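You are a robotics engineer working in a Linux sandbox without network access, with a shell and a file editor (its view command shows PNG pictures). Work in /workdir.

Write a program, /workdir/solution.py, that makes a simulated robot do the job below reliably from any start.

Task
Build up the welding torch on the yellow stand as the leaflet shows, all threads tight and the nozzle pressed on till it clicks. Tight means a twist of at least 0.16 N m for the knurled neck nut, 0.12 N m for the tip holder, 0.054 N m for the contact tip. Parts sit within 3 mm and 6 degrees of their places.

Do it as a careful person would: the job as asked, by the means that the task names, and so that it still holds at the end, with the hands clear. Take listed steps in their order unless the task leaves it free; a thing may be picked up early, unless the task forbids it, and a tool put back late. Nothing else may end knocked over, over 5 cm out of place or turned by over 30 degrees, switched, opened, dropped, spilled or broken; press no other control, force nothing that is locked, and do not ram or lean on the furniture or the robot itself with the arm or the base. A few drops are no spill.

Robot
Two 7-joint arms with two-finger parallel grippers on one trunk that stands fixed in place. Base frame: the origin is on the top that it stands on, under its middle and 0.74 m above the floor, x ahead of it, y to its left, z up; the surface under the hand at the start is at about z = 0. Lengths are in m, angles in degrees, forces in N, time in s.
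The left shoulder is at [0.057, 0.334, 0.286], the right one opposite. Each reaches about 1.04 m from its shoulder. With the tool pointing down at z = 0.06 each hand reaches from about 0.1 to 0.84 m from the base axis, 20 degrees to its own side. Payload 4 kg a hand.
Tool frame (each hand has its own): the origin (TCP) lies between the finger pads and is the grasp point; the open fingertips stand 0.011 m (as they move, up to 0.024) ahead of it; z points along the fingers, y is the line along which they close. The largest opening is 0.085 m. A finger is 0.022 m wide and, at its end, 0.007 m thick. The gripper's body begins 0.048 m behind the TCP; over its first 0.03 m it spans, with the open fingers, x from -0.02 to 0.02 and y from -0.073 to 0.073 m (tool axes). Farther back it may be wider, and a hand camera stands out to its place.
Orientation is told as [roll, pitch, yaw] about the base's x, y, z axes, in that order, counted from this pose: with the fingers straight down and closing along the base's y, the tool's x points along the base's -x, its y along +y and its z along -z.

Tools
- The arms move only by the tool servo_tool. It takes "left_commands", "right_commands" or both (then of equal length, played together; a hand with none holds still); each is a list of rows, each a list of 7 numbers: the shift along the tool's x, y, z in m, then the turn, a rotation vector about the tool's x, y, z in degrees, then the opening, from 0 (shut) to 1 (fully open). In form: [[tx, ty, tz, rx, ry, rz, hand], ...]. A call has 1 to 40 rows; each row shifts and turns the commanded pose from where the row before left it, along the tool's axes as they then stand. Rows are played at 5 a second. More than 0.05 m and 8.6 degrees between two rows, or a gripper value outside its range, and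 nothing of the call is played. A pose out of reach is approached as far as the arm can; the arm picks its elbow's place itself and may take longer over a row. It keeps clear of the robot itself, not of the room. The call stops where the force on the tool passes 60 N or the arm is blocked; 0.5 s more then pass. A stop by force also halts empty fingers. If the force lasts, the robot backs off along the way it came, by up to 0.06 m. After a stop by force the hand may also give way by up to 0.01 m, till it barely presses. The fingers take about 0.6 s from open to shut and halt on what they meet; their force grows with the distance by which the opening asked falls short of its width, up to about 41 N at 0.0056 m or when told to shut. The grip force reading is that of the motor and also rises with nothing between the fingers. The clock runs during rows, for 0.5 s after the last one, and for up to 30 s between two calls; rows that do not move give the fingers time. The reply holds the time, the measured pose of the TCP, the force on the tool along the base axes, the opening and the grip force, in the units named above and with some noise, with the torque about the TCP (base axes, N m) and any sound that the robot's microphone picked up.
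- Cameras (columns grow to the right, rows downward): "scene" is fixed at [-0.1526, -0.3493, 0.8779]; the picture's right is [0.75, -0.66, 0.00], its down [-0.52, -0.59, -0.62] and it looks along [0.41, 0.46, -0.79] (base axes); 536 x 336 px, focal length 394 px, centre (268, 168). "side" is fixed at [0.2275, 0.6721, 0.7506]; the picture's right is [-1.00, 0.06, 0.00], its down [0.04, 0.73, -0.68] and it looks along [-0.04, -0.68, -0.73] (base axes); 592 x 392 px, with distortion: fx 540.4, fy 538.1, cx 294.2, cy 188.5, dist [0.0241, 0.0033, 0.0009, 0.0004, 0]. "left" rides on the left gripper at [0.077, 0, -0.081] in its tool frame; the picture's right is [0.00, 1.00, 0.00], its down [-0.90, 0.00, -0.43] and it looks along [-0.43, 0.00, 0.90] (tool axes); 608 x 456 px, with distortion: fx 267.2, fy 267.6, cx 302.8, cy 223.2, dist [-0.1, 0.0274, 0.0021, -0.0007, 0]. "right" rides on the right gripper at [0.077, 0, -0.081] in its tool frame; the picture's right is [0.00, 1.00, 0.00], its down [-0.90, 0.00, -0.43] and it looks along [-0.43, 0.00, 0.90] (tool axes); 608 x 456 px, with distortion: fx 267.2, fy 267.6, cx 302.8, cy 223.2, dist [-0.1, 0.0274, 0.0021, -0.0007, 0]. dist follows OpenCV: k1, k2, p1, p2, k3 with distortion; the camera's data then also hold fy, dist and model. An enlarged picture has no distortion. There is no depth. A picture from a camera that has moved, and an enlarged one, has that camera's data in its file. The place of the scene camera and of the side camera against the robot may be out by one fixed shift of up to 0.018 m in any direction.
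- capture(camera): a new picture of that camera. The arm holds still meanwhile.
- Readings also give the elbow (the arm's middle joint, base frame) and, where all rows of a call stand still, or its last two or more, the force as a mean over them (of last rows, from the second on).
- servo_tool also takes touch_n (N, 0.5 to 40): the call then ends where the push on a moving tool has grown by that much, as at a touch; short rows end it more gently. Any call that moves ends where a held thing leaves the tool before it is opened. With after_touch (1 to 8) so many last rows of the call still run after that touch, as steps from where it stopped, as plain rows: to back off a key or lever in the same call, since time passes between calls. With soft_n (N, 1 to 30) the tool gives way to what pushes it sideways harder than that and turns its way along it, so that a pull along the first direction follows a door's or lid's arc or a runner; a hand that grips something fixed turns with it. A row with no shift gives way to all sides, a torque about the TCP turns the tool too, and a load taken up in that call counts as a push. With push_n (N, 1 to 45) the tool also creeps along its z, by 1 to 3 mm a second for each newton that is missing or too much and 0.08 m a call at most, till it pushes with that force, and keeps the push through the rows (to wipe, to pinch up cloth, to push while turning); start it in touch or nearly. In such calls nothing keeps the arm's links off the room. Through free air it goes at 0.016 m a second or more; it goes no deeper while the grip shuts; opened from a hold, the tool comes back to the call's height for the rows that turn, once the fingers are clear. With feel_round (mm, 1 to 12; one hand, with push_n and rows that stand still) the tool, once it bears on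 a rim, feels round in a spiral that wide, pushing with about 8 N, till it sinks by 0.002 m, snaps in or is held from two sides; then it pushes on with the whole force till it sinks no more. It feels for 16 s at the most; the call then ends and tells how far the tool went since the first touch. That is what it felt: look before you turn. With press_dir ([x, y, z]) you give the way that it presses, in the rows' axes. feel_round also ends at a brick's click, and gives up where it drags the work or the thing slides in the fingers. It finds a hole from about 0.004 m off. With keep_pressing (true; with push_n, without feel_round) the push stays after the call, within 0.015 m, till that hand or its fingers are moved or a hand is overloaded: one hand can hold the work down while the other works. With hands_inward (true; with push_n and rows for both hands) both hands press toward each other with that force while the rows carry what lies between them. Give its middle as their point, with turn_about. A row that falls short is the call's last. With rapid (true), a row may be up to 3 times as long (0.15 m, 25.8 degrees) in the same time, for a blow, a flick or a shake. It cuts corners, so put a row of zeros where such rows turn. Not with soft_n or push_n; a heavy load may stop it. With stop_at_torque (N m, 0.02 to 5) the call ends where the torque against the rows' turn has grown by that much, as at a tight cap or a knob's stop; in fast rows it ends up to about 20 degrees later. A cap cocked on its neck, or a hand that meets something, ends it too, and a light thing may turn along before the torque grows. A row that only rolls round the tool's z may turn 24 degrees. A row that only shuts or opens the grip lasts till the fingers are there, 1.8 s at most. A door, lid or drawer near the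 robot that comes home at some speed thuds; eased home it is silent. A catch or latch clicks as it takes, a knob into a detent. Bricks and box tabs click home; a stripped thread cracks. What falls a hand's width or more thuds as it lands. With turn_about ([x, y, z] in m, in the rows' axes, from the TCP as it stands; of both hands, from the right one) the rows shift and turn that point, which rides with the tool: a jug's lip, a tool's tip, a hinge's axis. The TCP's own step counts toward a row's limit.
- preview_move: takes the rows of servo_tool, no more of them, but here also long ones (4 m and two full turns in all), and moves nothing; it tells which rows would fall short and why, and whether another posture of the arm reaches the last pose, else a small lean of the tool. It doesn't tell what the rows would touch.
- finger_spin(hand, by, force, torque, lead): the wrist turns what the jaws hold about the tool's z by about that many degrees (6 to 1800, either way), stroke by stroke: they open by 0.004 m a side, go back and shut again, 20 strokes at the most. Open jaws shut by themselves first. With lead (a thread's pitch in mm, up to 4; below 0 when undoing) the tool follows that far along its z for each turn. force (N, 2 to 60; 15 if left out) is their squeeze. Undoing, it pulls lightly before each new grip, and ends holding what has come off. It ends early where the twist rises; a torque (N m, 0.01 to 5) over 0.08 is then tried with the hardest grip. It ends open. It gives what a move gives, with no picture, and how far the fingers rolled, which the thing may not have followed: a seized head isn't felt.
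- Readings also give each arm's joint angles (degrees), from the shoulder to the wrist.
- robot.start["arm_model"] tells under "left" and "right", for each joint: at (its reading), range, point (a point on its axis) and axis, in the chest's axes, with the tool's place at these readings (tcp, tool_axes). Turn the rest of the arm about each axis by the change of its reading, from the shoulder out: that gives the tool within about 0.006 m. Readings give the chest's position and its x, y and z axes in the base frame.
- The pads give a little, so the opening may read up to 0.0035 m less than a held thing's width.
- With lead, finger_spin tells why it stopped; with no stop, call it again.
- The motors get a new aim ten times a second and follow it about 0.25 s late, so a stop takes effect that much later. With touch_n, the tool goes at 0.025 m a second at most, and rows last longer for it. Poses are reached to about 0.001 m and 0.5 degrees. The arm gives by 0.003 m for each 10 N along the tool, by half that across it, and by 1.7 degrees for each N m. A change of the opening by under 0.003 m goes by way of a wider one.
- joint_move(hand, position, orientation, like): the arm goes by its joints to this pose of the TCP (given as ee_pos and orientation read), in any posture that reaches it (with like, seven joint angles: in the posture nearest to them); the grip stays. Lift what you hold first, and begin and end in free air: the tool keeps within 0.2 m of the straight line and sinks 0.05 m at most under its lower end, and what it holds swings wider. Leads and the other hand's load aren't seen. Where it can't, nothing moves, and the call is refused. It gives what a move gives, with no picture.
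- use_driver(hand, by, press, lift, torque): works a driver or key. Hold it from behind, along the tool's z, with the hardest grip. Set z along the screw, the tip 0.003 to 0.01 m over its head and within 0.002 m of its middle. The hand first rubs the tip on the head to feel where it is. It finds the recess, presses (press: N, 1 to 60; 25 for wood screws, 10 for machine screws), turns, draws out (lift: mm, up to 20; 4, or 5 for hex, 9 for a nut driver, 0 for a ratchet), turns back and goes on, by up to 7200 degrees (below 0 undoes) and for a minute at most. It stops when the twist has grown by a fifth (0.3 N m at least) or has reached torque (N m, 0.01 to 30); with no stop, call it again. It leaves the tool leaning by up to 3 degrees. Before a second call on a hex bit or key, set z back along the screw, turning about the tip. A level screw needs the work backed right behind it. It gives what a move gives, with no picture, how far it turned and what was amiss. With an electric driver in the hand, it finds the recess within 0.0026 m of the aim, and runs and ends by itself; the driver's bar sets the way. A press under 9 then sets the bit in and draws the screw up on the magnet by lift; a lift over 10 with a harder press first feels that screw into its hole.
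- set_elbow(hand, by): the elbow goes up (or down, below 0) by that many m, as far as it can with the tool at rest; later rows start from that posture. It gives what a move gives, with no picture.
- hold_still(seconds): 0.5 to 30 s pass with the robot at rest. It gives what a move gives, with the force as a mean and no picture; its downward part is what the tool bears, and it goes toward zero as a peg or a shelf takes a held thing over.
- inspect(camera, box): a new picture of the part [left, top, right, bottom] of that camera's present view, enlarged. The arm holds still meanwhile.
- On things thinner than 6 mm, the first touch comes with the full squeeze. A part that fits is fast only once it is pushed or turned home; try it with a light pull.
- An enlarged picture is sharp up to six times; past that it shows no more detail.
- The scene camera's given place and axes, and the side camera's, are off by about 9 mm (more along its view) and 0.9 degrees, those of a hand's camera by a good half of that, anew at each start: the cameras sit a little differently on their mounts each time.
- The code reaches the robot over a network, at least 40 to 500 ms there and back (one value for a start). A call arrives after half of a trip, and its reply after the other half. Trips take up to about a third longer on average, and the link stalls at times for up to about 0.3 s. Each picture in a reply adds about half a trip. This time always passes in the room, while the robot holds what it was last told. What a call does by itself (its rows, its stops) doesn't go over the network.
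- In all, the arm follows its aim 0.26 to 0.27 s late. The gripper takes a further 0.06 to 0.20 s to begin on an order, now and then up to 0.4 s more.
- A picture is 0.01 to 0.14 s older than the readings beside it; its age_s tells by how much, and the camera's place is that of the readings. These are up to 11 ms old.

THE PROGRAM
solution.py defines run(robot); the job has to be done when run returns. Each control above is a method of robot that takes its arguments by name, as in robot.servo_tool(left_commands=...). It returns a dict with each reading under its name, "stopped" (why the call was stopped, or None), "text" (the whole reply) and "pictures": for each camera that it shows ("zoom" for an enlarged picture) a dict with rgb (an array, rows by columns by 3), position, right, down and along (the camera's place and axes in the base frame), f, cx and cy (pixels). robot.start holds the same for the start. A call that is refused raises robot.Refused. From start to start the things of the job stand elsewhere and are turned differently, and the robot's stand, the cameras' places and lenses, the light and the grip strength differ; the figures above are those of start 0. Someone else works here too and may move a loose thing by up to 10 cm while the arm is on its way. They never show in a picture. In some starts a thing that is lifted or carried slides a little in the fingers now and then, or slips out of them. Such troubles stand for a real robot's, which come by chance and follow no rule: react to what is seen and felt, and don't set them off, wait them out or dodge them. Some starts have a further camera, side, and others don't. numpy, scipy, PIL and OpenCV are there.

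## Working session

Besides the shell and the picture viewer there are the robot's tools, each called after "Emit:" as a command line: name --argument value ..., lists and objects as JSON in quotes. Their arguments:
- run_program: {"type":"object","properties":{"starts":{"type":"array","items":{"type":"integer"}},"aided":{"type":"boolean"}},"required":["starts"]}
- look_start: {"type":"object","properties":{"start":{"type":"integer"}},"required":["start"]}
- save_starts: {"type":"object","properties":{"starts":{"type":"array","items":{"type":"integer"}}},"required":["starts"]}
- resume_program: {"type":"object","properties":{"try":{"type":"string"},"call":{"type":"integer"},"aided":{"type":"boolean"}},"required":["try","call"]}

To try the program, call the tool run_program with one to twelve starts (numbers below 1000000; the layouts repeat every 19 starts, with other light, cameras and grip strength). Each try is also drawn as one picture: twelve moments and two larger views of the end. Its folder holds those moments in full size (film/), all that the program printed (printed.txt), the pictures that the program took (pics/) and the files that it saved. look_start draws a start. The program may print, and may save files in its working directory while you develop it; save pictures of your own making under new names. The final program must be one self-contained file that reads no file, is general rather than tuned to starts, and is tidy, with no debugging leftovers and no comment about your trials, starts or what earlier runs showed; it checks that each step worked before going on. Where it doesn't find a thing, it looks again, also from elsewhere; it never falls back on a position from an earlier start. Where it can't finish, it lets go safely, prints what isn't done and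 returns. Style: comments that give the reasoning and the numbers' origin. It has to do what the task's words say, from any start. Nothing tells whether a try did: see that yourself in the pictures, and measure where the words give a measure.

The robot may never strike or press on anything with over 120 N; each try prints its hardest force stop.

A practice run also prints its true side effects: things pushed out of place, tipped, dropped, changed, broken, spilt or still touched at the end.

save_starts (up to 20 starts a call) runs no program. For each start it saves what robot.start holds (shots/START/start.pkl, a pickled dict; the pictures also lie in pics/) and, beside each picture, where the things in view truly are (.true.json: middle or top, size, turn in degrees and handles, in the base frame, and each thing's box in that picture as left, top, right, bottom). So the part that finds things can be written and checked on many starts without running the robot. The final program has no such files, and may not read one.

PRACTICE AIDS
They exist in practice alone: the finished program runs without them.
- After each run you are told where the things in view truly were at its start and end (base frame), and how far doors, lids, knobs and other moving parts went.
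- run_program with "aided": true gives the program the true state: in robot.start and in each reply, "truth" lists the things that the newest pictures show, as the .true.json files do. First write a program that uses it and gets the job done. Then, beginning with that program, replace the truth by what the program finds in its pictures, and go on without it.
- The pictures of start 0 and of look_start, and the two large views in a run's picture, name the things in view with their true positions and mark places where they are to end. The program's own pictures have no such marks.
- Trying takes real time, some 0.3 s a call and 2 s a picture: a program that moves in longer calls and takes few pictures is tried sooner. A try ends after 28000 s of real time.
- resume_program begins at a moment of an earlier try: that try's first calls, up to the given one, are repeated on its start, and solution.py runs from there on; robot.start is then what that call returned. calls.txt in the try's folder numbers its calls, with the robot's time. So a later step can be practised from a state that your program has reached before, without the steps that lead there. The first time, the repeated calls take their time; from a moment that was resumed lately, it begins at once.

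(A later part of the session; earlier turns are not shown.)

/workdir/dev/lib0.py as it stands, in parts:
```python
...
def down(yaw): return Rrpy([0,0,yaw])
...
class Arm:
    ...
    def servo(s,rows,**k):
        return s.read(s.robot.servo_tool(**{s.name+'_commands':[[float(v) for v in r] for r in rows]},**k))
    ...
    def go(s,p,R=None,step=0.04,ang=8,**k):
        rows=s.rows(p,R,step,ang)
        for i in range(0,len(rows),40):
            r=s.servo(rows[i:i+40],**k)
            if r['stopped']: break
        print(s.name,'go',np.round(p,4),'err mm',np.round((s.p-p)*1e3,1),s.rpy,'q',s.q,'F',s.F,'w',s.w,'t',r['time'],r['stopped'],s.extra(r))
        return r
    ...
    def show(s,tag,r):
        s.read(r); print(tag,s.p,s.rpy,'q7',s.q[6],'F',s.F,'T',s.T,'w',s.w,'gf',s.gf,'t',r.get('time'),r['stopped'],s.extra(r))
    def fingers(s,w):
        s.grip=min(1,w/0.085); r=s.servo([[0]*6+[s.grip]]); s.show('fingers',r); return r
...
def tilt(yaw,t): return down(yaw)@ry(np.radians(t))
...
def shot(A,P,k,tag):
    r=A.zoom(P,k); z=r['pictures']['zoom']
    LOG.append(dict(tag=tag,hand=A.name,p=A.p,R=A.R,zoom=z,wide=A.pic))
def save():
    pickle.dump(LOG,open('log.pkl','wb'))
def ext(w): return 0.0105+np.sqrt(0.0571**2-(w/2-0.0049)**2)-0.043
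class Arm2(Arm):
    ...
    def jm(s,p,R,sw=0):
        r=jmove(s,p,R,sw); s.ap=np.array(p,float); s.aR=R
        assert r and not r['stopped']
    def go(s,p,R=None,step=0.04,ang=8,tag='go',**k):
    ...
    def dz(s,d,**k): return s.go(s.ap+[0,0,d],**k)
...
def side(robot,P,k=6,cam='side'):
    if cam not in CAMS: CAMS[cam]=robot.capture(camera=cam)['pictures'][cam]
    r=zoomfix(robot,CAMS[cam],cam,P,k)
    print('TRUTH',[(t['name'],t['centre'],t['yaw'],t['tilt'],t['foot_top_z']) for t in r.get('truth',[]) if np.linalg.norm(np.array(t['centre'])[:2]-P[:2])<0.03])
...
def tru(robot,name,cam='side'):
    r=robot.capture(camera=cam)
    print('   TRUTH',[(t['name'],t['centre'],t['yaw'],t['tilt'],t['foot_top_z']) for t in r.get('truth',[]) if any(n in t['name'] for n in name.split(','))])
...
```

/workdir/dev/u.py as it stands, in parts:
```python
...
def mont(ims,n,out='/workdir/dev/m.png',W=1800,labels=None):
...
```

```bash
cd /workdir; head -32 runs/010_start2/printed.txt | cut -c1-900; ls runs/010_start2/pics | head -60; python3 - <<'E'
import sys; sys.path.insert(0,'dev')
from u import *
fs=sorted(glob.glob('runs/010_start2/pics/*zoom*.png'))
mont([np.array(Image.open(f).convert('RGB')) for f in fs],4,labels=[f.split('/')[-1] for f in fs])
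E
```

```text
spin [ 0.44   -0.109   0.2297] [-0.6, -0.5, 1.6] F [-0.5 -0.2 -0.2] T [-0.03, 0.0, 0.01] w 0.0186 gf 0.0 sw -39 q7 -175.3 t 587.0 ['fingers rolled: 360.0', 'strokes: 4']
['fingers rolled: 360.0', 'strokes: 4']
{'stopped': None, 'time': 587.0, 'fingers rolled': 360.0, 'strokes': 4}
   TRUTH [('tip holder', [0.44, -0.11, 0.2], 148.0, 0, [0.186, 0.214])]
spin [ 0.44   -0.1093  0.229 ] [0.3, 0.3, 117.8] F [ 0.6 -1.   0.3] T [0.01, 0.0, 0.01] w 0.0186 gf 0.0 sw -20 q7 -74.2 t 628.6 ['fingers rolled: 218.0', 'strokes: 4', 'stopped: it turns too hard, or the strokes slip, at about 0.15 N m']
['fingers rolled: 218.0', 'strokes: 4', 'stopped: it turns too hard, or the strokes slip, at about 0.15 N m']
{'stopped': 'it turns too hard, or the strokes slip, at about 0.15 N m', 'time': 628.6, 'fingers rolled': 218.0, 'strokes': 4}
   TRUTH [('tip holder', [0.44, -0.11, 0.2], 146.0, 0, [0.186, 0.214])]
fingers [ 0.44   -0.1093  0.229 ] [0.3, 0.3, 117.8] F [ 0.5  0.3 -0.1] T [0.02, 0.0, -0.01] w 0.0402 gf 0.1 sw -20 q7 -74.2 t 630.4 []
go err [-0.7 -0.6  0.6] [ 0.4393 -0.1099  0.2896] [0.2, 0.3, 117.8] F [ 0.2  0.3 -0.1] T [0.02, 0.0, -0.03] w 0.0402 gf 0.0 sw -18 q7 -77.0 t 631.8 []
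TRUTH [('torch neck', [0.44, -0.11, 0.138], -2.0, 0, [0.083, 0.193]), ('insulator', [0.44, -0.11, 0.179], -119.0, 0, [0.172, 0.186]), ('knurled neck nut', [0.44, -0.11, 0.098], -126.0, 0, [0.088, 0.107]), ('tip holder', [0.44, -0.11, 0.2], 146.0, 0, [0.186, 0.214])]
go err [-1.2  0.4  0.8] [ 0.4388 -0.1089  0.3298] [0.2, 0.3, 117.8] F [ 0.6  0.5 -0.6] T [-0.04, -0.02, -0.01] w 0.0402 gf 0.0 sw -18 q7 -78.5 t 635.0 []
right jm [ 0.3  -0.1   0.33] err [-0.1  0.3  1. ] [ 0.   0.1 -0. ] like [44.  3.  0. 99. -0. 78. -4.] q [50.2, 3.3, 7.2, 98.8, -0.6, 78.1, -2.9] t 639.8 None []
go err [-1.   0.2  0. ] [ 0.2227 -0.0408  0.3   ] [-0.1, -0.1, -140.1] F [ 0.2  0.2 -0.7] T [-0.03, 0.0, 0.02] w 0.0402 gf 0.0 sw 1 q7 -20.5 t 641.4 []
fingers [ 0.2232 -0.041   0.3002] [-0.2, -0.1, -140.1] F [-0.1  0.2 -0.6] T [-0.01, -0.01, -0.01] w 0.0402 gf 0.0 sw 1 q7 -20.3 t 642.5 []
go err [ 0.   0.2 -1. ] [ 0.2237 -0.0408  0.0774] [0.0, -0.1, -140.1] F [-0.4 -1.4 -0.1] T [-0.02, -0.04, 0.03] w 0.0402 gf 0.0 sw 2 q7 -22.0 t 644.5 []
go err [ 0.4 -0.4  0.4] [ 0.2241 -0.0414  0.0288] [0.0, -0.1, -140.0] F [ 0.2 -0.2 -0.3] T [-0.02, 0.02, 0.02] w 0.0402 gf 0.0 sw 2 q7 -22.3 t 647.4 []
fingers [ 0.224  -0.0415  0.0289] [0.0, 0.0, -140.1] F [-0.4  0.1  0.4] T [-0.01, -0.03, 0.02] w 0.0189 gf 32.1 sw 2 q7 -22.3 t 649.0 []
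go err [-0.1 -1.3  0.5] [ 0.2236 -0.0423  0.3   ] [0.0, 0.0, -140.1] F [-0.5 -0.3  0.6] T [0.02, 0.01, 0.01] w 0.0189 gf 32.5 sw 2 q7 -20.7 t 652.3 []
go err [-0.1  0.1 -0.4] [ 0.4399 -0.1102  0.2985] [0.0, 0.0, -140.1] F [-0.2  0.3  0. ] T [0.0, -0.01, 0.06] w 0.0187 gf 31.0 sw -3 q7 13.3 t 654.5 []
go err [0.  0.4 0.3] [ 0.44   -0.1099  0.2472] [0.0, 0.0, -140.1] F [ 0.2 -0.4 -0.3] T [0.03, -0.01, -0.01] w 0.0187 gf 31.9 sw -3 q7 13.7 t 655.8 []
   TRUTH [('gas diffuser', [0.44, -0.11, 0.226], 146.0, 0, [0.219, 0.233])]
go err [-0.1  0.4 27.6] [ 0.4399 -0.1099  0.2265] [0.0, -0.1, -140.1] F [-0.3 -0.3  0.8] T [-0.01, 0.01, -0.03] w 0.0187 gf 31.5 sw -2 q7 13.9 t 660.0 ["stopped in row 9 (right hand): the force on the tool changed by as much as was asked; the commanded pose now lies on the row's line, as far along as t"]
   TRUTH [('gas diffuser', [0.44, -0.11, 0.205], 146.0, 0, [0.198, 0.212])]
fingers [ 0.4401 -0.1099  0.2265] [0.0, 0.0, -140.1] F [-0.6 -0.7 -0.1] T [0.02, 0.02, 0.03] w 0.0403 gf 0.0 sw -2 q7 13.9 t 663.0 []
go err [ 0.2 -1.1  0.5] [ 0.4401 -0.111   0.287 ] [0.0, 0.0, -140.1] F [-0.1  0.7  0.3] T [0.02, -0.01, 0.01] w 0.0403 gf 0.1 sw -3 q7 13.2 t 664.4 []
TRUTH [('torch neck', [0.44, -0.11, 0.138], -2.0, 0, [0.083, 0.193]), ('insulator', [0.44, -0.11, 0.179], -119.0, 0, [0.172, 0.186]), ('gas diffuser', [0.44, -0.11, 0.205], 146.0, 0, [0.198, 0.212]), ('knurled neck nut', [0.44, -0.11, 0.098], -126.0, 0, [0.088, 0.107]), ('tip holder', [0.44, -0.11, 0.2], 146.0, 0, [0.186, 0.214])]
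go err [ 0.5 -0.9  0.4] [ 0.4404 -0.1108  0.3269] [0.0, 0.0, -140.1] F [ 0.4 -0.2  0.7] T [0.02, -0.02, -0.02] w 0.0403 gf 0.1 sw -2 q7 12.9 t 667.2 []
go err [-0.6 -0.2 -0.2] [ 0.4444 -0.1452  0.2998] [0.2, 0.0, -99.8] F [-0.4  0.1 -0.2] T [-0.01, -0.03, 0.02] w 0.0403 gf 0.0 sw 1 q7 55.4 t 669.2 []
fingers [ 0.4444 -0.1453  0.2999] [0.2, 0.0, -100.0] F [-0.1 -1.  -0.3] T [0.01, -0.01, 0.0] w 0.0305 gf 0.0 sw 1 q7 55.3 t 670.7 []
go err [ 3.4  1.8 11.6] [ 0.4484 -0.1432  0.1122] [0.7, 1.4, -99.8] F [-2.8 -0.4 23.6] T [0.62, 0.0, 0.04] w 0.0305 gf 0.0 sw 1 q7 57.4 t 672.5 []
go err [ 4.4  2.3 59.5] [ 0.4494 -0.1427  0.1101] [1.0, 3.1, -99.6] F [-1.2 -1.5  0.6] T [0.01, 0.07, 0.0] w 0.0308 gf 0.4 sw 1 q7 58.9 t 675.1 ['stops so far: 1, the hardest at 77 N', 'stopped in row 4 (right hand): the force on the tool passed its limit at 77 N (the readings are from after the stop); the commanded pose is now the me']
272_zoom.json
272_zoom.png
275_side.json
275_side.png
278_side.json
278_side.png
281_right.json
281_right.png
282_zoom.json
282_zoom.png
283_side.json
283_side.png
284_zoom.json
284_zoom.png
290_right.json
290_right.png
291_zoom.json
291_zoom.png
294_right.json
294_right.png
295_zoom.json
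295_zoom.png
299_right.json
299_right.png
300_zoom.json
300_zoom.png
301_side.json
301_side.png
303_right.json
303_right.png
304_zoom.json
304_zoom.png
305_side.json
305_side.png
309_right.json
309_right.png
310_zoom.json
310_zoom.png
311_zoom.json
311_zoom.png
316_right.json
316_right.png
317_zoom.json
317_zoom.png
320_right.json
320_right.png
321_zoom.json
321_zoom.png
325_right.json
325_right.png
326_zoom.json
326_zoom.png
327_side.json
327_side.png
329_right.json
329_right.png
330_zoom.json
330_zoom.png
331_zoom.json
331_zoom.png
```

View /workdir/dev/m.png

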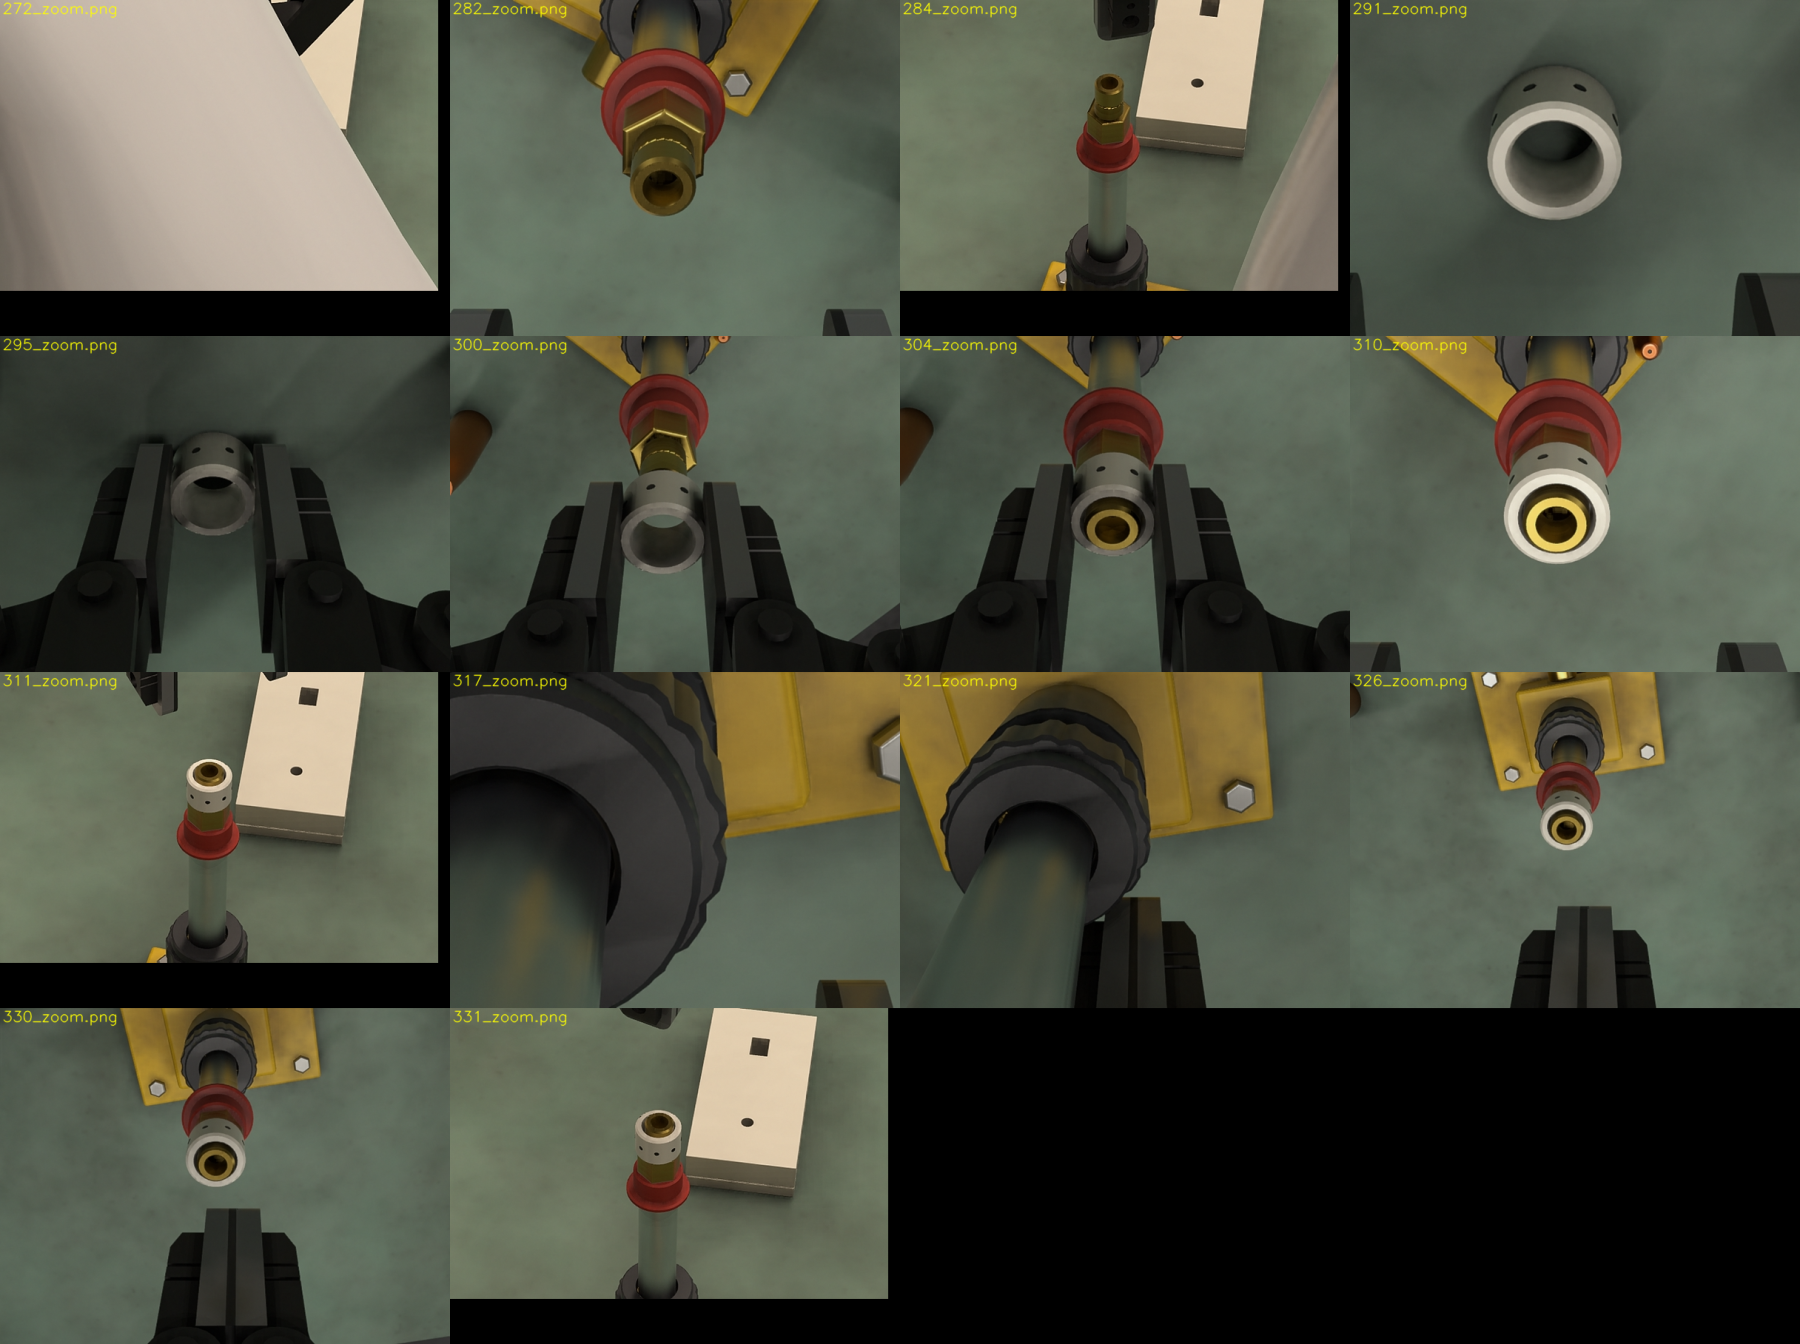

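```bash
cd /workdir/dev; sed -n 222,285p ../runs/010_start2/calls.txt | tr '\n' ';'; cat > t9.py <<'E'
def run(robot):
    A=Arm2(robot,'right')
    P=np.array([0.4450,-0.1450,0.01]); w=0.01
    # hand leans away from the torch (towards -y), camera on the lower side
    for yaw in (80,-100):
        R=tilt(yaw,-30)
        if R[1,2]>0: break
    print(yaw,R[:,2],R[:,0])
    off=Z*0.018-R[:,2]*(ext(w)-0.008)
    A.jm(P+off+Z*0.27-[0,0.05,0],R); A.fingers(0.025)
    A.go(P+off-R[:,2]*0.08); shot(A,P+Z*0.016,6,'tip'); A.go(P+off,step=0.005,touch_n=4); A.fingers(0); off=A.p-P; shot(A,P+Z*0.016,3,'tip held'); tru(robot,'contact')
    A.go(A.ap-R[:,2]*0.08);A.dz(0.3-A.p[2])
    A.go(S+off+Z*0.26);A.go(S+off+Z*0.218); shot(A,S+Z*0.22,3,'tip over'); tru(robot,'contact')
    A.go(S+off+Z*0.19,step=0.002,touch_n=2); shot(A,S+Z*0.22,3,'tip on'); side(robot,S+Z*0.21)
    A.fingers(0.025); tru(robot,'contact'); A.go(A.ap-R[:,2]*0.05); shot(A,S+Z*0.22,4,'tip left'); side(robot,S+Z*0.21)
    A.dz(0.03)
    A.go(S+Z*0.31,down(120))
    A.go(S+Z*(0.222+ext(w)),step=0.005,touch_n=3); A.fingers(0); shot(A,S+Z*0.22,3,'tip regrip'); tru(robot,'contact')
    save()
    for i in range(6):
        r=robot.finger_spin(hand='right',by=360,force=15,torque=0.1,lead=1.0); A.show('spin',r); tru(robot,'contact')
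        if r['stopped']: break
    print(robot.hold_still(seconds=1)['text'])
E
cat lib0.py t9.py > ../solution.py
```

```text
222 538.4 s finger_spin;223 538.8 s capture;224 539.3 s inspect;225 587.0 s finger_spin;226 587.4 s capture;227 628.6 s finger_spin;228 629.0 s capture;229 630.4 s servo_tool;230 631.8 s servo_tool;231 632.2 s capture;232 632.7 s inspect;233 633.2 s capture;234 633.8 s inspect;235 635.0 s servo_tool;236 639.8 s joint_move;237 641.4 s servo_tool;238 642.5 s servo_tool;239 644.5 s servo_tool;240 644.9 s capture;241 645.4 s inspect;242 647.4 s servo_tool;243 649.0 s servo_tool;244 649.3 s capture;245 649.8 s inspect;246 652.3 s servo_tool;247 654.5 s servo_tool;248 655.8 s servo_tool;249 656.1 s capture;250 656.6 s inspect;251 657.2 s capture;252 660.0 s servo_tool;253 660.3 s capture;254 660.8 s inspect;255 661.3 s capture;256 663.0 s servo_tool;257 664.4 s servo_tool;258 664.7 s capture;259 665.2 s inspect;260 665.8 s inspect;261 667.2 s servo_tool;262 669.2 s servo_tool;263 670.7 s servo_tool;264 672.5 s servo_tool;265 672.9 s capture;266 673.4 s inspect;267 675.1 s servo_tool;268 676.7 s servo_tool;269 677.0 s capture;270 677.6 s inspect;271 679.8 s servo_tool;272 681.2 s servo_tool;273 682.5 s servo_tool;274 682.9 s capture;275 683.4 s inspect;276 684.0 s capture;277 688.0 s servo_tool;278 688.3 s capture;279 688.9 s inspect;280 689.4 s inspect;
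```

Emit:
resume_program --try "010_start2" --call 261 --aided true

```text
start 2: the program ran to its end; ended at 717 s after 38 calls; force stops 0; side effects: none; picture: runs/011_start2/film.png
truly, at the start (base frame, m): torch neck middle [0.689, -0.104, 0.065], turned 7.0 degrees; insulator middle [0.282, -0.137, 0.007], turned -116.0 degrees; gas diffuser middle [0.224, -0.041, 0.007], turned 152.0 degrees; knurled neck nut middle [0.202, -0.266, 0.01], turned -85.0 degrees; tip holder middle [0.612, 0.046, 0.014], turned 160.0 degrees; contact tip middle [0.445, -0.145, 0.026], turned -161.0 degrees; gas nozzle middle [0.287, -0.074, 0.034], turned -143.0 degrees; leaflet middle [0.506, 0.246, 0.133], turned -11.0 degrees; nylon block middle [0.659, -0.108, 0.012], turned 7.0 degrees
truly, at the end (base frame, m): torch neck middle [0.44, -0.11, 0.138], turned -2.0 degrees; insulator middle [0.44, -0.11, 0.179], turned -119.0 degrees; gas diffuser middle [0.44, -0.11, 0.205], turned 152.0 degrees; knurled neck nut middle [0.44, -0.11, 0.098], turned -126.0 degrees; tip holder middle [0.44, -0.11, 0.2], turned 146.0 degrees; contact tip middle [0.445, -0.143, 0.026], turned -161.0 degrees; gas nozzle middle [0.287, -0.074, 0.034], turned -143.0 degrees; nylon block middle [0.659, -0.108, 0.012], turned 7.0 degrees; leaflet middle [0.506, 0.246, 0.133], turned -11.0 degrees
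.088, 0.107]), ('tip holder', [0.44, -0.11, 0.2], 146.0, 0, [0.186, 0.214])]
fingers [ 0.4371 -0.1261  0.2388] [-0.4, -30.2, 80.0] F [-0.2  0.3  0.5] T [0.0, -0.03, 0.03] w 0.0245 gf 0.1 sw 2 q7 -84.2 t 698.9 []
   TRUTH [('contact tip', [0.445, -0.143, 0.026], -161.0, 8, [0.009, 0.043])]
go err [-2.2 -0.6 -0.1] [ 0.4323 -0.1521  0.2814] [-0.5, -30.2, 80.0] F [ 0.2 -0.7 -0.4] T [0.02, -0.02, -0.03] w 0.0245 gf 0.0 sw 1 q7 -86.0 t 700.7 []
TRUTH [('torch neck', [0.44, -0.11, 0.138], -2.0, 0, [0.083, 0.193]), ('insulator', [0.44, -0.11, 0.179], -119.0, 0, [0.172, 0.186]), ('gas diffuser', [0.44, -0.11, 0.205], 152.0, 0, [0.198, 0.212]), ('knurled neck nut', [0.44, -0.11, 0.098], -126.0, 0, [0.088, 0.107]), ('tip holder', [0.44, -0.11, 0.2], 146.0, 0, [0.186, 0.214])]
go err [-1.8  1.3  0.5] [ 0.4327 -0.1502  0.312 ] [-0.5, -30.2, 80.0] F [0.5 0.  0.4] T [-0.04, -0.01, 0.02] w 0.0245 gf 0.0 sw 1 q7 -90.0 t 703.2 []
go err [-0.8  0.4  0. ] [ 0.4389 -0.1094  0.31  ] [0.0, 0.0, 120.0] F [-0.8  0.3 -0.2] T [0.0, 0.0, 0.0] w 0.0245 gf 0.0 sw 4 q7 -92.4 t 705.7 []
go err [-1.1  0.5 -0.4] [ 0.4386 -0.1093  0.2462] [0.0, 0.0, 119.9] F [-0.1  0.4 -0.3] T [-0.01, 0.02, 0.0] w 0.0245 gf 0.1 sw 5 q7 -92.8 t 709.1 []
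fingers [ 0.4386 -0.1094  0.2464] [0.0, 0.0, 119.9] F [-0.8 -0.1 -0.5] T [-0.03, 0.02, 0.0] w 0.0001 gf 25.5 sw 5 q7 -92.8 t 710.6 []
   TRUTH [('contact tip', [0.445, -0.143, 0.026], -161.0, 8, [0.009, 0.043])]
spin [ 0.4385 -0.1094  0.2464] [0.0, 0.0, 119.9] F [ 0.1  0.4 -0.8] T [0.0, -0.01, 0.02] w 0.0001 gf 25.7 sw 5 q7 -92.8 t 714.6 ['fingers rolled: 0.0', 'strokes: 0', 'stopped: the jaws are shut, and hold nothing']
   TRUTH [('contact tip', [0.445, -0.143, 0.026], -161.0, 8, [0.009, 0.043])]
time: 717.0
left_ee_pos: [0.3499, 0.2498, 0.4496]
left_orientation: [0.2, 0.0, -179.8]
left_wrist_force: [0.7, 0.5, -0.4]
left_mean force: [-0.12, 0.15, 0.23]
left_torque: [-0.01, 0.01, -0.02]
left_width: 0.0552
left_gripper_force: 0.0
left_joint angles: [13.8, -1.2, -1.2, 81.6, -0.2, 99.6, -15.2]
left_elbow: [0.0517, 0.3345, 0.7059]
right_ee_pos: [0.4386, -0.1094, 0.2464]
right_orientation: [0.0, 0.0, 119.9]
right_wrist_force: [-0.6, -0.4, -0.6]
right_mean force: [0.03, 0.01, 0.3]
right_torque: [0.01, 0.01, -0.02]
right_width: 0.0001
right_gripper_force: 25.7
right_joint angles: [24.9, 21.1, -7.2, 92.2, 2.8, 66.9, -92.8]
right_elbow: [0.1992, -0.2724, 0.681]
chest position: [-0.0001, -0.0001, 0.2857]
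chest axes: [[1.0, 0.0, 0.0], [0.0, 1.0, 0.0], [0.0, 0.0, 1.0]]
```

```bash
cd /workdir; head -12 runs/011_start2/printed.txt | cut -c1-500; cat > dev/zs.py <<'E'
import sys; sys.path.insert(0,'/workdir/dev')
from u import *
fs=sorted(glob.glob(f'/workdir/runs/{sys.argv[1]}*/pics/*{sys.argv[2] if len(sys.argv)>2 else "zoom"}*.png'))
if len(sys.argv)>3: fs=fs[int(sys.argv[3]):int(sys.argv[4])]
mont([np.array(Image.open(f).convert('RGB')) for f in fs],int(sys.argv[5]) if len(sys.argv)>5 else 4,labels=[f.split('/')[-1] for f in fs],W=1600)
E
python3 dev/zs.py 011 zoom 1 3 2
```

```text
80 [ 0.08682409  0.49240388 -0.8660254 ] [-0.15038373 -0.85286853 -0.5       ]
right jm [ 0.4436 -0.2032  0.3124] err [-0.1  0.1  0.2] [-0.  -0.3  0.1] like [ -4.   9.   0. 103. -33.  68. -83.] q [-2.9, 9.1, 1.6, 103.5, -32.8, 67.8, -82.4] t 672.9 None []
fingers [ 0.4436 -0.203   0.3126] [-0.3, -30.0, 80.4] F [ 0.3  0.1 -0.4] T [0.03, -0.04, 0.01] w 0.0247 gf 0.0 sw 1 q7 -82.4 t 674.2 []
go err [ 0.7 -1.1  0.5] [ 0.4373 -0.1937  0.1122] [0.0, -30.1, 79.9] F [-0.8 -1.   0.6] T [-0.02, -0.03, 0.01] w 0.0247 gf 0.0 sw 4 q7 -53.6 t 676.3 []
go err [-0.1 -7.8 12.2] [ 0.4435 -0.161   0.0546] [-0.1, -30.0, 79.9] F [ 0.5 -0.3  0.1] T [0.01, 0.0, -0.03] w 0.0247 gf 0.0 sw 9 q7 -43.7 t 681.3 ["stopped in row 15 (right hand): the force on the tool changed by as much as was asked; the commanded pose now lies on the row's line, as far along as "]
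fingers [ 0.4441 -0.1621  0.0582] [-0.4, -30.2, 79.9] F [ 0.8 -3.7  8.2] T [0.1, -0.03, -0.03] w 0.0 gf 22.3 sw 10 q7 -43.7 t 682.8 []
   TRUTH [('contact tip', [0.447, -0.143, 0.026], -161.0, 10, [0.009, 0.043])]
go err [  5.6  26.5 -44. ] [ 0.4422 -0.1739  0.0799] [-0.6, -30.2, 80.0] F [ 0.4 -0.9  1. ] T [0.05, 0.09, 0.06] w 0.0 gf 25.4 sw 7 q7 -47.4 t 685.6 ['stopped in row 2 (right hand): the held thing left the tool; the commanded pose is now the measured one']
go err [-1.9  0.9 -0.1] [ 0.4403 -0.173   0.2999] [-0.5, -30.1, 80.0] F [0.  0.2 0.2] T [-0.02, 0.01, -0.02] w 0.0 gf 25.9 sw 1 q7 -85.3 t 687.7 []
go err [-2.   1.1 -0.3] [ 0.4368 -0.1258  0.3079] [-0.4, -30.1, 80.1] F [0.1 0.6 0.5] T [-0.03, -0.01, -0.01] w 0.0 gf 25.5 sw 2 q7 -93.3 t 689.0 []
go err [-0.9  1.2 -0.8] [ 0.4379 -0.1257  0.2654] [-0.4, -30.3, 80.0] F [ 0.2 -0.3 -1.5] T [0.01, 0.0, -0.01] w 0.0 gf 25.7 sw 1 q7 -87.8 t 690.3 []
   TRUTH [('contact tip', [0.445, -0.143, 0.026], -161.0, 8, [0.009, 0.043])]
```

View /workdir/dev/m.png

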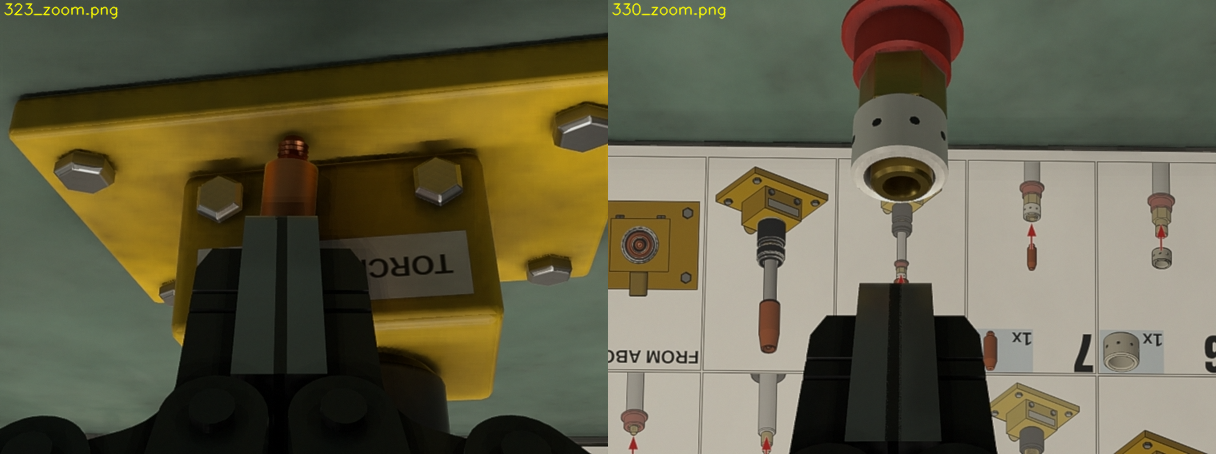

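```bash
cd /workdir/dev; cat > t9.py <<'E'
def roll(A,deg,dz=0,step=24):
    n=int(np.ceil(abs(deg)/step)); return [[0,0,dz/n,0,0,deg/n,A.grip]]*n
def run(robot):
    A=Arm2(robot,'right')
    P=np.array([0.4450,-0.1450,0.01]); w=0.01
    R=tilt(87,-30)
    off=Z*0.014-R[:,2]*(ext(w))-np.array([0,0.0035,0])
    A.jm(P+off+Z*0.27-[0,0.05,0],R); A.fingers(0.022)
    A.go(P+off-R[:,2]*0.08); shot(A,P+Z*0.016,6,'tip'); A.go(P+off,step=0.005,touch_n=4); A.fingers(0); off=A.p-P; shot(A,P+Z*0.016,3,'tip held'); tru(robot,'contact')
    A.go(A.ap-R[:,2]*0.08);A.dz(0.3-A.p[2])
    A.go(S+off+Z*0.26);shot(A,A.p-off+Z*0.012,5,'tip in hand');A.go(S+off+Z*0.218); shot(A,S+Z*0.22,3,'tip over'); tru(robot,'contact')
    A.go(S+off+Z*0.19,step=0.002,touch_n=2); shot(A,S+Z*0.22,3,'tip on'); side(robot,S+Z*0.21)
    A.fingers(0.025); tru(robot,'contact'); A.go(A.ap-R[:,2]*0.05); shot(A,S+Z*0.22,4,'tip left'); side(robot,S+Z*0.21)
    A.dz(0.03)
    A.jm(S+Z*0.31,down(350))
    A.go(S+Z*(0.222+ext(w)),step=0.005,touch_n=3); A.fingers(0); shot(A,S+Z*0.22,3,'tip regrip'); tru(robot,'contact')
    save()
    for i in range(8):
        A.grip=0
        r=A.servo([[0]*7]+roll(A,288,0.0008),stop_at_torque=0.07); A.show('roll',r); tru(robot,'contact')
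        if r['stopped']: print(r['stopped']); break
        A.grip=0.02/0.085
        r=A.servo([[0]*6+[A.grip]]+roll(A,-288)); A.show('back',r)
E
cat lib0.py t9.py > ../solution.py
```

```text
(no output)
```

Emit:
resume_program --try "010_start2" --call 261 --aided true

```text
start 2: the program ran to its end; ended at 771 s after 51 calls; force stops 0; side effects: ts tip is still touched; picture: runs/012_start2/film.png
truly, at the start (base frame, m): torch neck middle [0.689, -0.104, 0.065], turned 7.0 degrees; insulator middle [0.282, -0.137, 0.007], turned -116.0 degrees; gas diffuser middle [0.224, -0.041, 0.007], turned 152.0 degrees; knurled neck nut middle [0.202, -0.266, 0.01], turned -85.0 degrees; tip holder middle [0.612, 0.046, 0.014], turned 160.0 degrees; contact tip middle [0.445, -0.145, 0.026], turned -161.0 degrees; gas nozzle middle [0.287, -0.074, 0.034], turned -143.0 degrees; leaflet middle [0.506, 0.246, 0.133], turned -11.0 degrees; nylon block middle [0.659, -0.108, 0.012], turned 7.0 degrees
truly, at the end (base frame, m): torch neck middle [0.44, -0.11, 0.138], turned 1.0 degrees; insulator middle [0.439, -0.11, 0.179], turned -116.0 degrees; gas diffuser middle [0.44, -0.109, 0.205], turned 156.0 degrees; knurled neck nut middle [0.44, -0.11, 0.098], turned -126.0 degrees; tip holder middle [0.44, -0.109, 0.2], turned 149.0 degrees; contact tip middle [0.44, -0.109, 0.224], turned -152.0 degrees; gas nozzle middle [0.287, -0.074, 0.034], turned -143.0 degrees; nylon block middle [0.659, -0.108, 0.012], turned 7.0 degrees; leaflet middle [0.506, 0.246, 0.133], turned -11.0 degrees
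-161.0, 0, [0.212, 0.244])]
go err [-1.6  0.6  0.5] [ 0.4378 -0.15    0.3215] [-0.1, -30.0, 87.1] F [-0.7  0.6  0.2] T [-0.03, 0.03, 0.04] w 0.0251 gf 0.1 sw 2 q7 -85.4 t 702.6 []
right jm [ 0.4397 -0.1098  0.31  ] err [0.1 0.1 0.2] [ 0.2  0.1 -0.2] like [ 30.  18.   0.  84.  -0.  78. 140.] q [29.4, 18.2, -0.5, 83.9, -0.1, 77.8, 139.9] t 714.9 None []
go err [ 0.2 -0.3 -0.1] [ 0.4399 -0.1101  0.2465] [0.2, 0.1, -10.2] F [-0.1 -0.8  0. ] T [0.0, -0.01, 0.02] w 0.0251 gf 0.0 sw 2 q7 139.7 t 718.4 []
fingers [ 0.4399 -0.11    0.2467] [0.2, 0.1, -10.2] F [0.5 0.4 0.9] T [-0.04, 0.0, -0.02] w 0.0102 gf 31.8 sw 2 q7 139.7 t 719.9 []
   TRUTH [('contact tip', [0.44, -0.11, 0.228], -161.0, 0, [0.212, 0.244])]
roll [ 0.44   -0.1097  0.2459] [-0.1, 0.0, 62.1] F [-1.2 -0.4  1.2] T [0.03, 0.11, -0.02] w 0.0102 gf 31.5 sw -67 q7 -98.7 t 727.0 []
   TRUTH [('contact tip', [0.44, -0.11, 0.227], -88.0, 0, [0.211, 0.243])]
back [ 0.4395 -0.1102  0.246 ] [0.1, -0.2, -9.8] F [-0.9 -0.3 -0.5] T [-0.02, -0.03, 0.05] w 0.0197 gf 0.0 sw 64 q7 93.5 t 732.8 []
roll [ 0.4395 -0.1099  0.2445] [0.0, -0.1, 62.0] F [0.7 0.2 0. ] T [-0.07, -0.04, -0.02] w 0.0099 gf 31.8 sw -67 q7 -98.5 t 737.9 []
   TRUTH [('contact tip', [0.44, -0.11, 0.226], -16.0, 0, [0.21, 0.242])]
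back [ 0.4402 -0.1103  0.2442] [0.1, 0.3, -9.9] F [ 0.2  0.5 -0.9] T [0.01, 0.02, 0.0] w 0.0196 gf 0.2 sw 64 q7 93.8 t 743.7 []
roll [ 0.4401 -0.1092  0.2432] [0.0, 0.0, 61.9] F [-1.2 -1.2 -1.1] T [-0.05, 0.0, -0.01] w 0.01 gf 31.3 sw -67 q7 -98.5 t 748.8 []
   TRUTH [('contact tip', [0.44, -0.11, 0.225], 56.0, 0, [0.209, 0.242])]
back [ 0.4402 -0.11    0.2431] [0.3, 0.0, -10.1] F [-0.4 -0.1 -0.2] T [-0.02, 0.04, -0.02] w 0.0196 gf 0.1 sw 64 q7 93.5 t 754.5 []
roll [ 0.44   -0.1101  0.2422] [-0.2, -0.1, 61.8] F [ 0.4 -0.4  0. ] T [0.0, 0.02, 0.02] w 0.0101 gf 32.2 sw -61 q7 -101.6 t 759.8 []
   TRUTH [('contact tip', [0.44, -0.11, 0.225], 128.0, 0, [0.209, 0.241])]
back [ 0.4396 -0.1099  0.2414] [0.1, -0.1, -9.6] F [-0.4 -0.3 -0.2] T [-0.01, -0.01, 0.02] w 0.0196 gf 0.1 sw 66 q7 92.6 t 765.3 []
roll [ 0.4393 -0.1094  0.2412] [-0.3, 0.0, 65.7] F [-0.2 -0.1  0.2] T [0.03, -0.02, 0.01] w 0.0104 gf 31.6 sw -60 q7 -98.4 t 770.7 ['stopped in row 13 (right hand): the torque grew by the amount asked; the commanded pose is now the measured one']
   TRUTH [('contact tip', [0.44, -0.109, 0.224], -152.0, 1, [0.208, 0.24])]
stopped in row 13 (right hand): the torque grew by the amount asked; the commanded pose is now the measured one
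```

```bash
cd /workdir; cat runs/012_start2/printed.txt | cut -c1-420; python3 dev/zs.py 012 zoom 0 12 3
```

```text
right jm [ 0.4444 -0.2108  0.3153] err [-0.2  0.1  0.1] [0.  0.1 0. ] like [ -5.  12.   0. 100. -32.  73. -77.] q [-5.0, 11.7, 0.7, 99.7, -31.7, 73.0, -76.7] t 672.6 None []
fingers [ 0.4442 -0.2106  0.3153] [0.1, -30.0, 87.0] F [0.3 0.  0.3] T [0.0, 0.02, -0.01] w 0.0218 gf 0.2 sw 1 q7 -76.7 t 674.0 []
go err [ 0.4 -0.8  0.1] [ 0.4427 -0.2015  0.1147] [0.2, -30.1, 87.0] F [0.2 0.2 0.5] T [-0.02, -0.06, 0.01] w 0.0218 gf 0.1 sw 3 q7 -52.3 t 676.1 []
go err [ 0.2  0.1 -0.3] [ 0.4446 -0.1607  0.045 ] [0.1, -30.0, 87.0] F [ 1.3  1.2 -0.4] T [0.01, 0.02, 0.01] w 0.0218 gf 0.1 sw 9 q7 -44.9 t 681.2 []
fingers [ 0.4446 -0.1611  0.0458] [0.1, -30.0, 87.0] F [0.6 0.  0.5] T [0.04, 0.02, -0.01] w 0.0098 gf 31.7 sw 9 q7 -45.0 t 682.7 []
   TRUTH [('contact tip', [0.445, -0.145, 0.026], -161.0, 1, [0.01, 0.042])]
go err [-0.7  0.2  0.7] [ 0.4416 -0.2005  0.1153] [0.0, -30.0, 87.0] F [-0.6  0.   0. ] T [-0.03, 0.0, -0.01] w 0.0098 gf 31.7 sw 4 q7 -52.9 t 685.6 []
go err [ 0.4 -0.4  0.3] [ 0.4427 -0.2011  0.2996] [0.1, -29.9, 87.0] F [ 0.3 -0.7 -1.1] T [0.01, 0.03, 0.0] w 0.0098 gf 31.7 sw 1 q7 -76.4 t 687.5 []
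go err [0.7 0.5 0.3] [ 0.44   -0.1254  0.2961] [0.1, -30.0, 87.1] F [-0.6 -0.2 -0.4] T [-0.02, 0.0, 0.01] w 0.0098 gf 31.9 sw 2 q7 -86.4 t 688.7 []
go err [ 0.9  0.6 -0.2] [ 0.4402 -0.1253  0.2536] [0.2, -30.0, 87.0] F [-0.1 -0.1  0. ] T [0.01, -0.01, -0.06] w 0.0098 gf 31.9 sw 3 q7 -81.6 t 691.1 []
   TRUTH [('contact tip', [0.441, -0.109, 0.234], -161.0, 1, [0.218, 0.25])]
go err [ 1.4  0.3 21.9] [ 0.4407 -0.1256  0.2477] [0.1, -30.0, 87.0] F [-0.4  0.   1.2] T [0.02, -0.01, -0.01] w 0.0098 gf 31.8 sw 2 q7 -80.8 t 694.4 ["stopped in row 5 (right hand): the force on the tool changed by as much as was asked; the commanded pose now lies on the row's line, as far along as t"]
TRUTH [('torch neck', [0.441, -0.11, 0.138], -1.0, 1, [0.083, 0.193]), ('insulator', [0.441, -0.109, 0.179], -117.0, 1, [0.172, 0.186]), ('gas diffuser', [0.441, -0.109, 0.205], 154.0, 1, [0.198, 0.212]), ('knurled neck nut', [0.44, -0.11, 0.098], -126.0, 0, [0.088, 0.107]), ('tip holder', [0.441, -0.109, 0.2], 147.0, 1, [0.186, 0.214]), ('contact tip', [0.441, -0.109, 0.228], -161.0, 1, [0.212, 0.244])]
fingers [ 0.4407 -0.1256  0.2477] [0.1, -30.0, 87.0] F [-0.4 -0.6 -0.3] T [-0.01, 0.01, 0.02] w 0.0251 gf 0.1 sw 2 q7 -80.8 t 698.1 []
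   TRUTH [('contact tip', [0.44, -0.11, 0.228], -161.0, 0, [0.212, 0.244])]
go err [-2.  -0.9 -0. ] [ 0.4374 -0.1515  0.291 ] [0.0, -30.0, 87.0] F [0.5 0.2 1. ] T [0.04, -0.01, 0.0] w 0.0251 gf 0.1 sw 2 q7 -82.0 t 700.0 []
TRUTH [('torch neck', [0.44, -0.11, 0.138], -1.0, 0, [0.083, 0.193]), ('insulator', [0.44, -0.11, 0.179], -117.0, 0, [0.172, 0.186]), ('gas diffuser', [0.44, -0.11, 0.205], 154.0, 0, [0.198, 0.212]), ('knurled neck nut', [0.44, -0.11, 0.098], -126.0, 0, [0.088, 0.107]), ('tip holder', [0.44, -0.11, 0.2], 147.0, 0, [0.186, 0.214]), ('contact tip', [0.44, -0.11, 0.228], -161.0, 0, [0.212, 0.244])]
go err [-1.6  0.6  0.5] [ 0.4378 -0.15    0.3215] [-0.1, -30.0, 87.1] F [-0.7  0.6  0.2] T [-0.03, 0.03, 0.04] w 0.0251 gf 0.1 sw 2 q7 -85.4 t 702.6 []
right jm [ 0.4397 -0.1098  0.31  ] err [0.1 0.1 0.2] [ 0.2  0.1 -0.2] like [ 30.  18.   0.  84.  -0.  78. 140.] q [29.4, 18.2, -0.5, 83.9, -0.1, 77.8, 139.9] t 714.9 None []
go err [ 0.2 -0.3 -0.1] [ 0.4399 -0.1101  0.2465] [0.2, 0.1, -10.2] F [-0.1 -0.8  0. ] T [0.0, -0.01, 0.02] w 0.0251 gf 0.0 sw 2 q7 139.7 t 718.4 []
fingers [ 0.4399 -0.11    0.2467] [0.2, 0.1, -10.2] F [0.5 0.4 0.9] T [-0.04, 0.0, -0.02] w 0.0102 gf 31.8 sw 2 q7 139.7 t 719.9 []
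   TRUTH [('contact tip', [0.44, -0.11, 0.228], -161.0, 0, [0.212, 0.244])]
roll [ 0.44   -0.1097  0.2459] [-0.1, 0.0, 62.1] F [-1.2 -0.4  1.2] T [0.03, 0.11, -0.02] w 0.0102 gf 31.5 sw -67 q7 -98.7 t 727.0 []
   TRUTH [('contact tip', [0.44, -0.11, 0.227], -88.0, 0, [0.211, 0.243])]
back [ 0.4395 -0.1102  0.246 ] [0.1, -0.2, -9.8] F [-0.9 -0.3 -0.5] T [-0.02, -0.03, 0.05] w 0.0197 gf 0.0 sw 64 q7 93.5 t 732.8 []
roll [ 0.4395 -0.1099  0.2445] [0.0, -0.1, 62.0] F [0.7 0.2 0. ] T [-0.07, -0.04, -0.02] w 0.0099 gf 31.8 sw -67 q7 -98.5 t 737.9 []
   TRUTH [('contact tip', [0.44, -0.11, 0.226], -16.0, 0, [0.21, 0.242])]
back [ 0.4402 -0.1103  0.2442] [0.1, 0.3, -9.9] F [ 0.2  0.5 -0.9] T [0.01, 0.02, 0.0] w 0.0196 gf 0.2 sw 64 q7 93.8 t 743.7 []
roll [ 0.4401 -0.1092  0.2432] [0.0, 0.0, 61.9] F [-1.2 -1.2 -1.1] T [-0.05, 0.0, -0.01] w 0.01 gf 31.3 sw -67 q7 -98.5 t 748.8 []
   TRUTH [('contact tip', [0.44, -0.11, 0.225], 56.0, 0, [0.209, 0.242])]
back [ 0.4402 -0.11    0.2431] [0.3, 0.0, -10.1] F [-0.4 -0.1 -0.2] T [-0.02, 0.04, -0.02] w 0.0196 gf 0.1 sw 64 q7 93.5 t 754.5 []
roll [ 0.44   -0.1101  0.2422] [-0.2, -0.1, 61.8] F [ 0.4 -0.4  0. ] T [0.0, 0.02, 0.02] w 0.0101 gf 32.2 sw -61 q7 -101.6 t 759.8 []
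   TRUTH [('contact tip', [0.44, -0.11, 0.225], 128.0, 0, [0.209, 0.241])]
back [ 0.4396 -0.1099  0.2414] [0.1, -0.1, -9.6] F [-0.4 -0.3 -0.2] T [-0.01, -0.01, 0.02] w 0.0196 gf 0.1 sw 66 q7 92.6 t 765.3 []
roll [ 0.4393 -0.1094  0.2412] [-0.3, 0.0, 65.7] F [-0.2 -0.1  0.2] T [0.03, -0.02, 0.01] w 0.0104 gf 31.6 sw -60 q7 -98.4 t 770.7 ['stopped in row 13 (right hand): the torque grew by the amount asked; the commanded pose is now the measured one']
   TRUTH [('contact tip', [0.44, -0.109, 0.224], -152.0, 1, [0.208, 0.24])]
stopped in row 13 (right hand): the torque grew by the amount asked; the commanded pose is now the measured one
```

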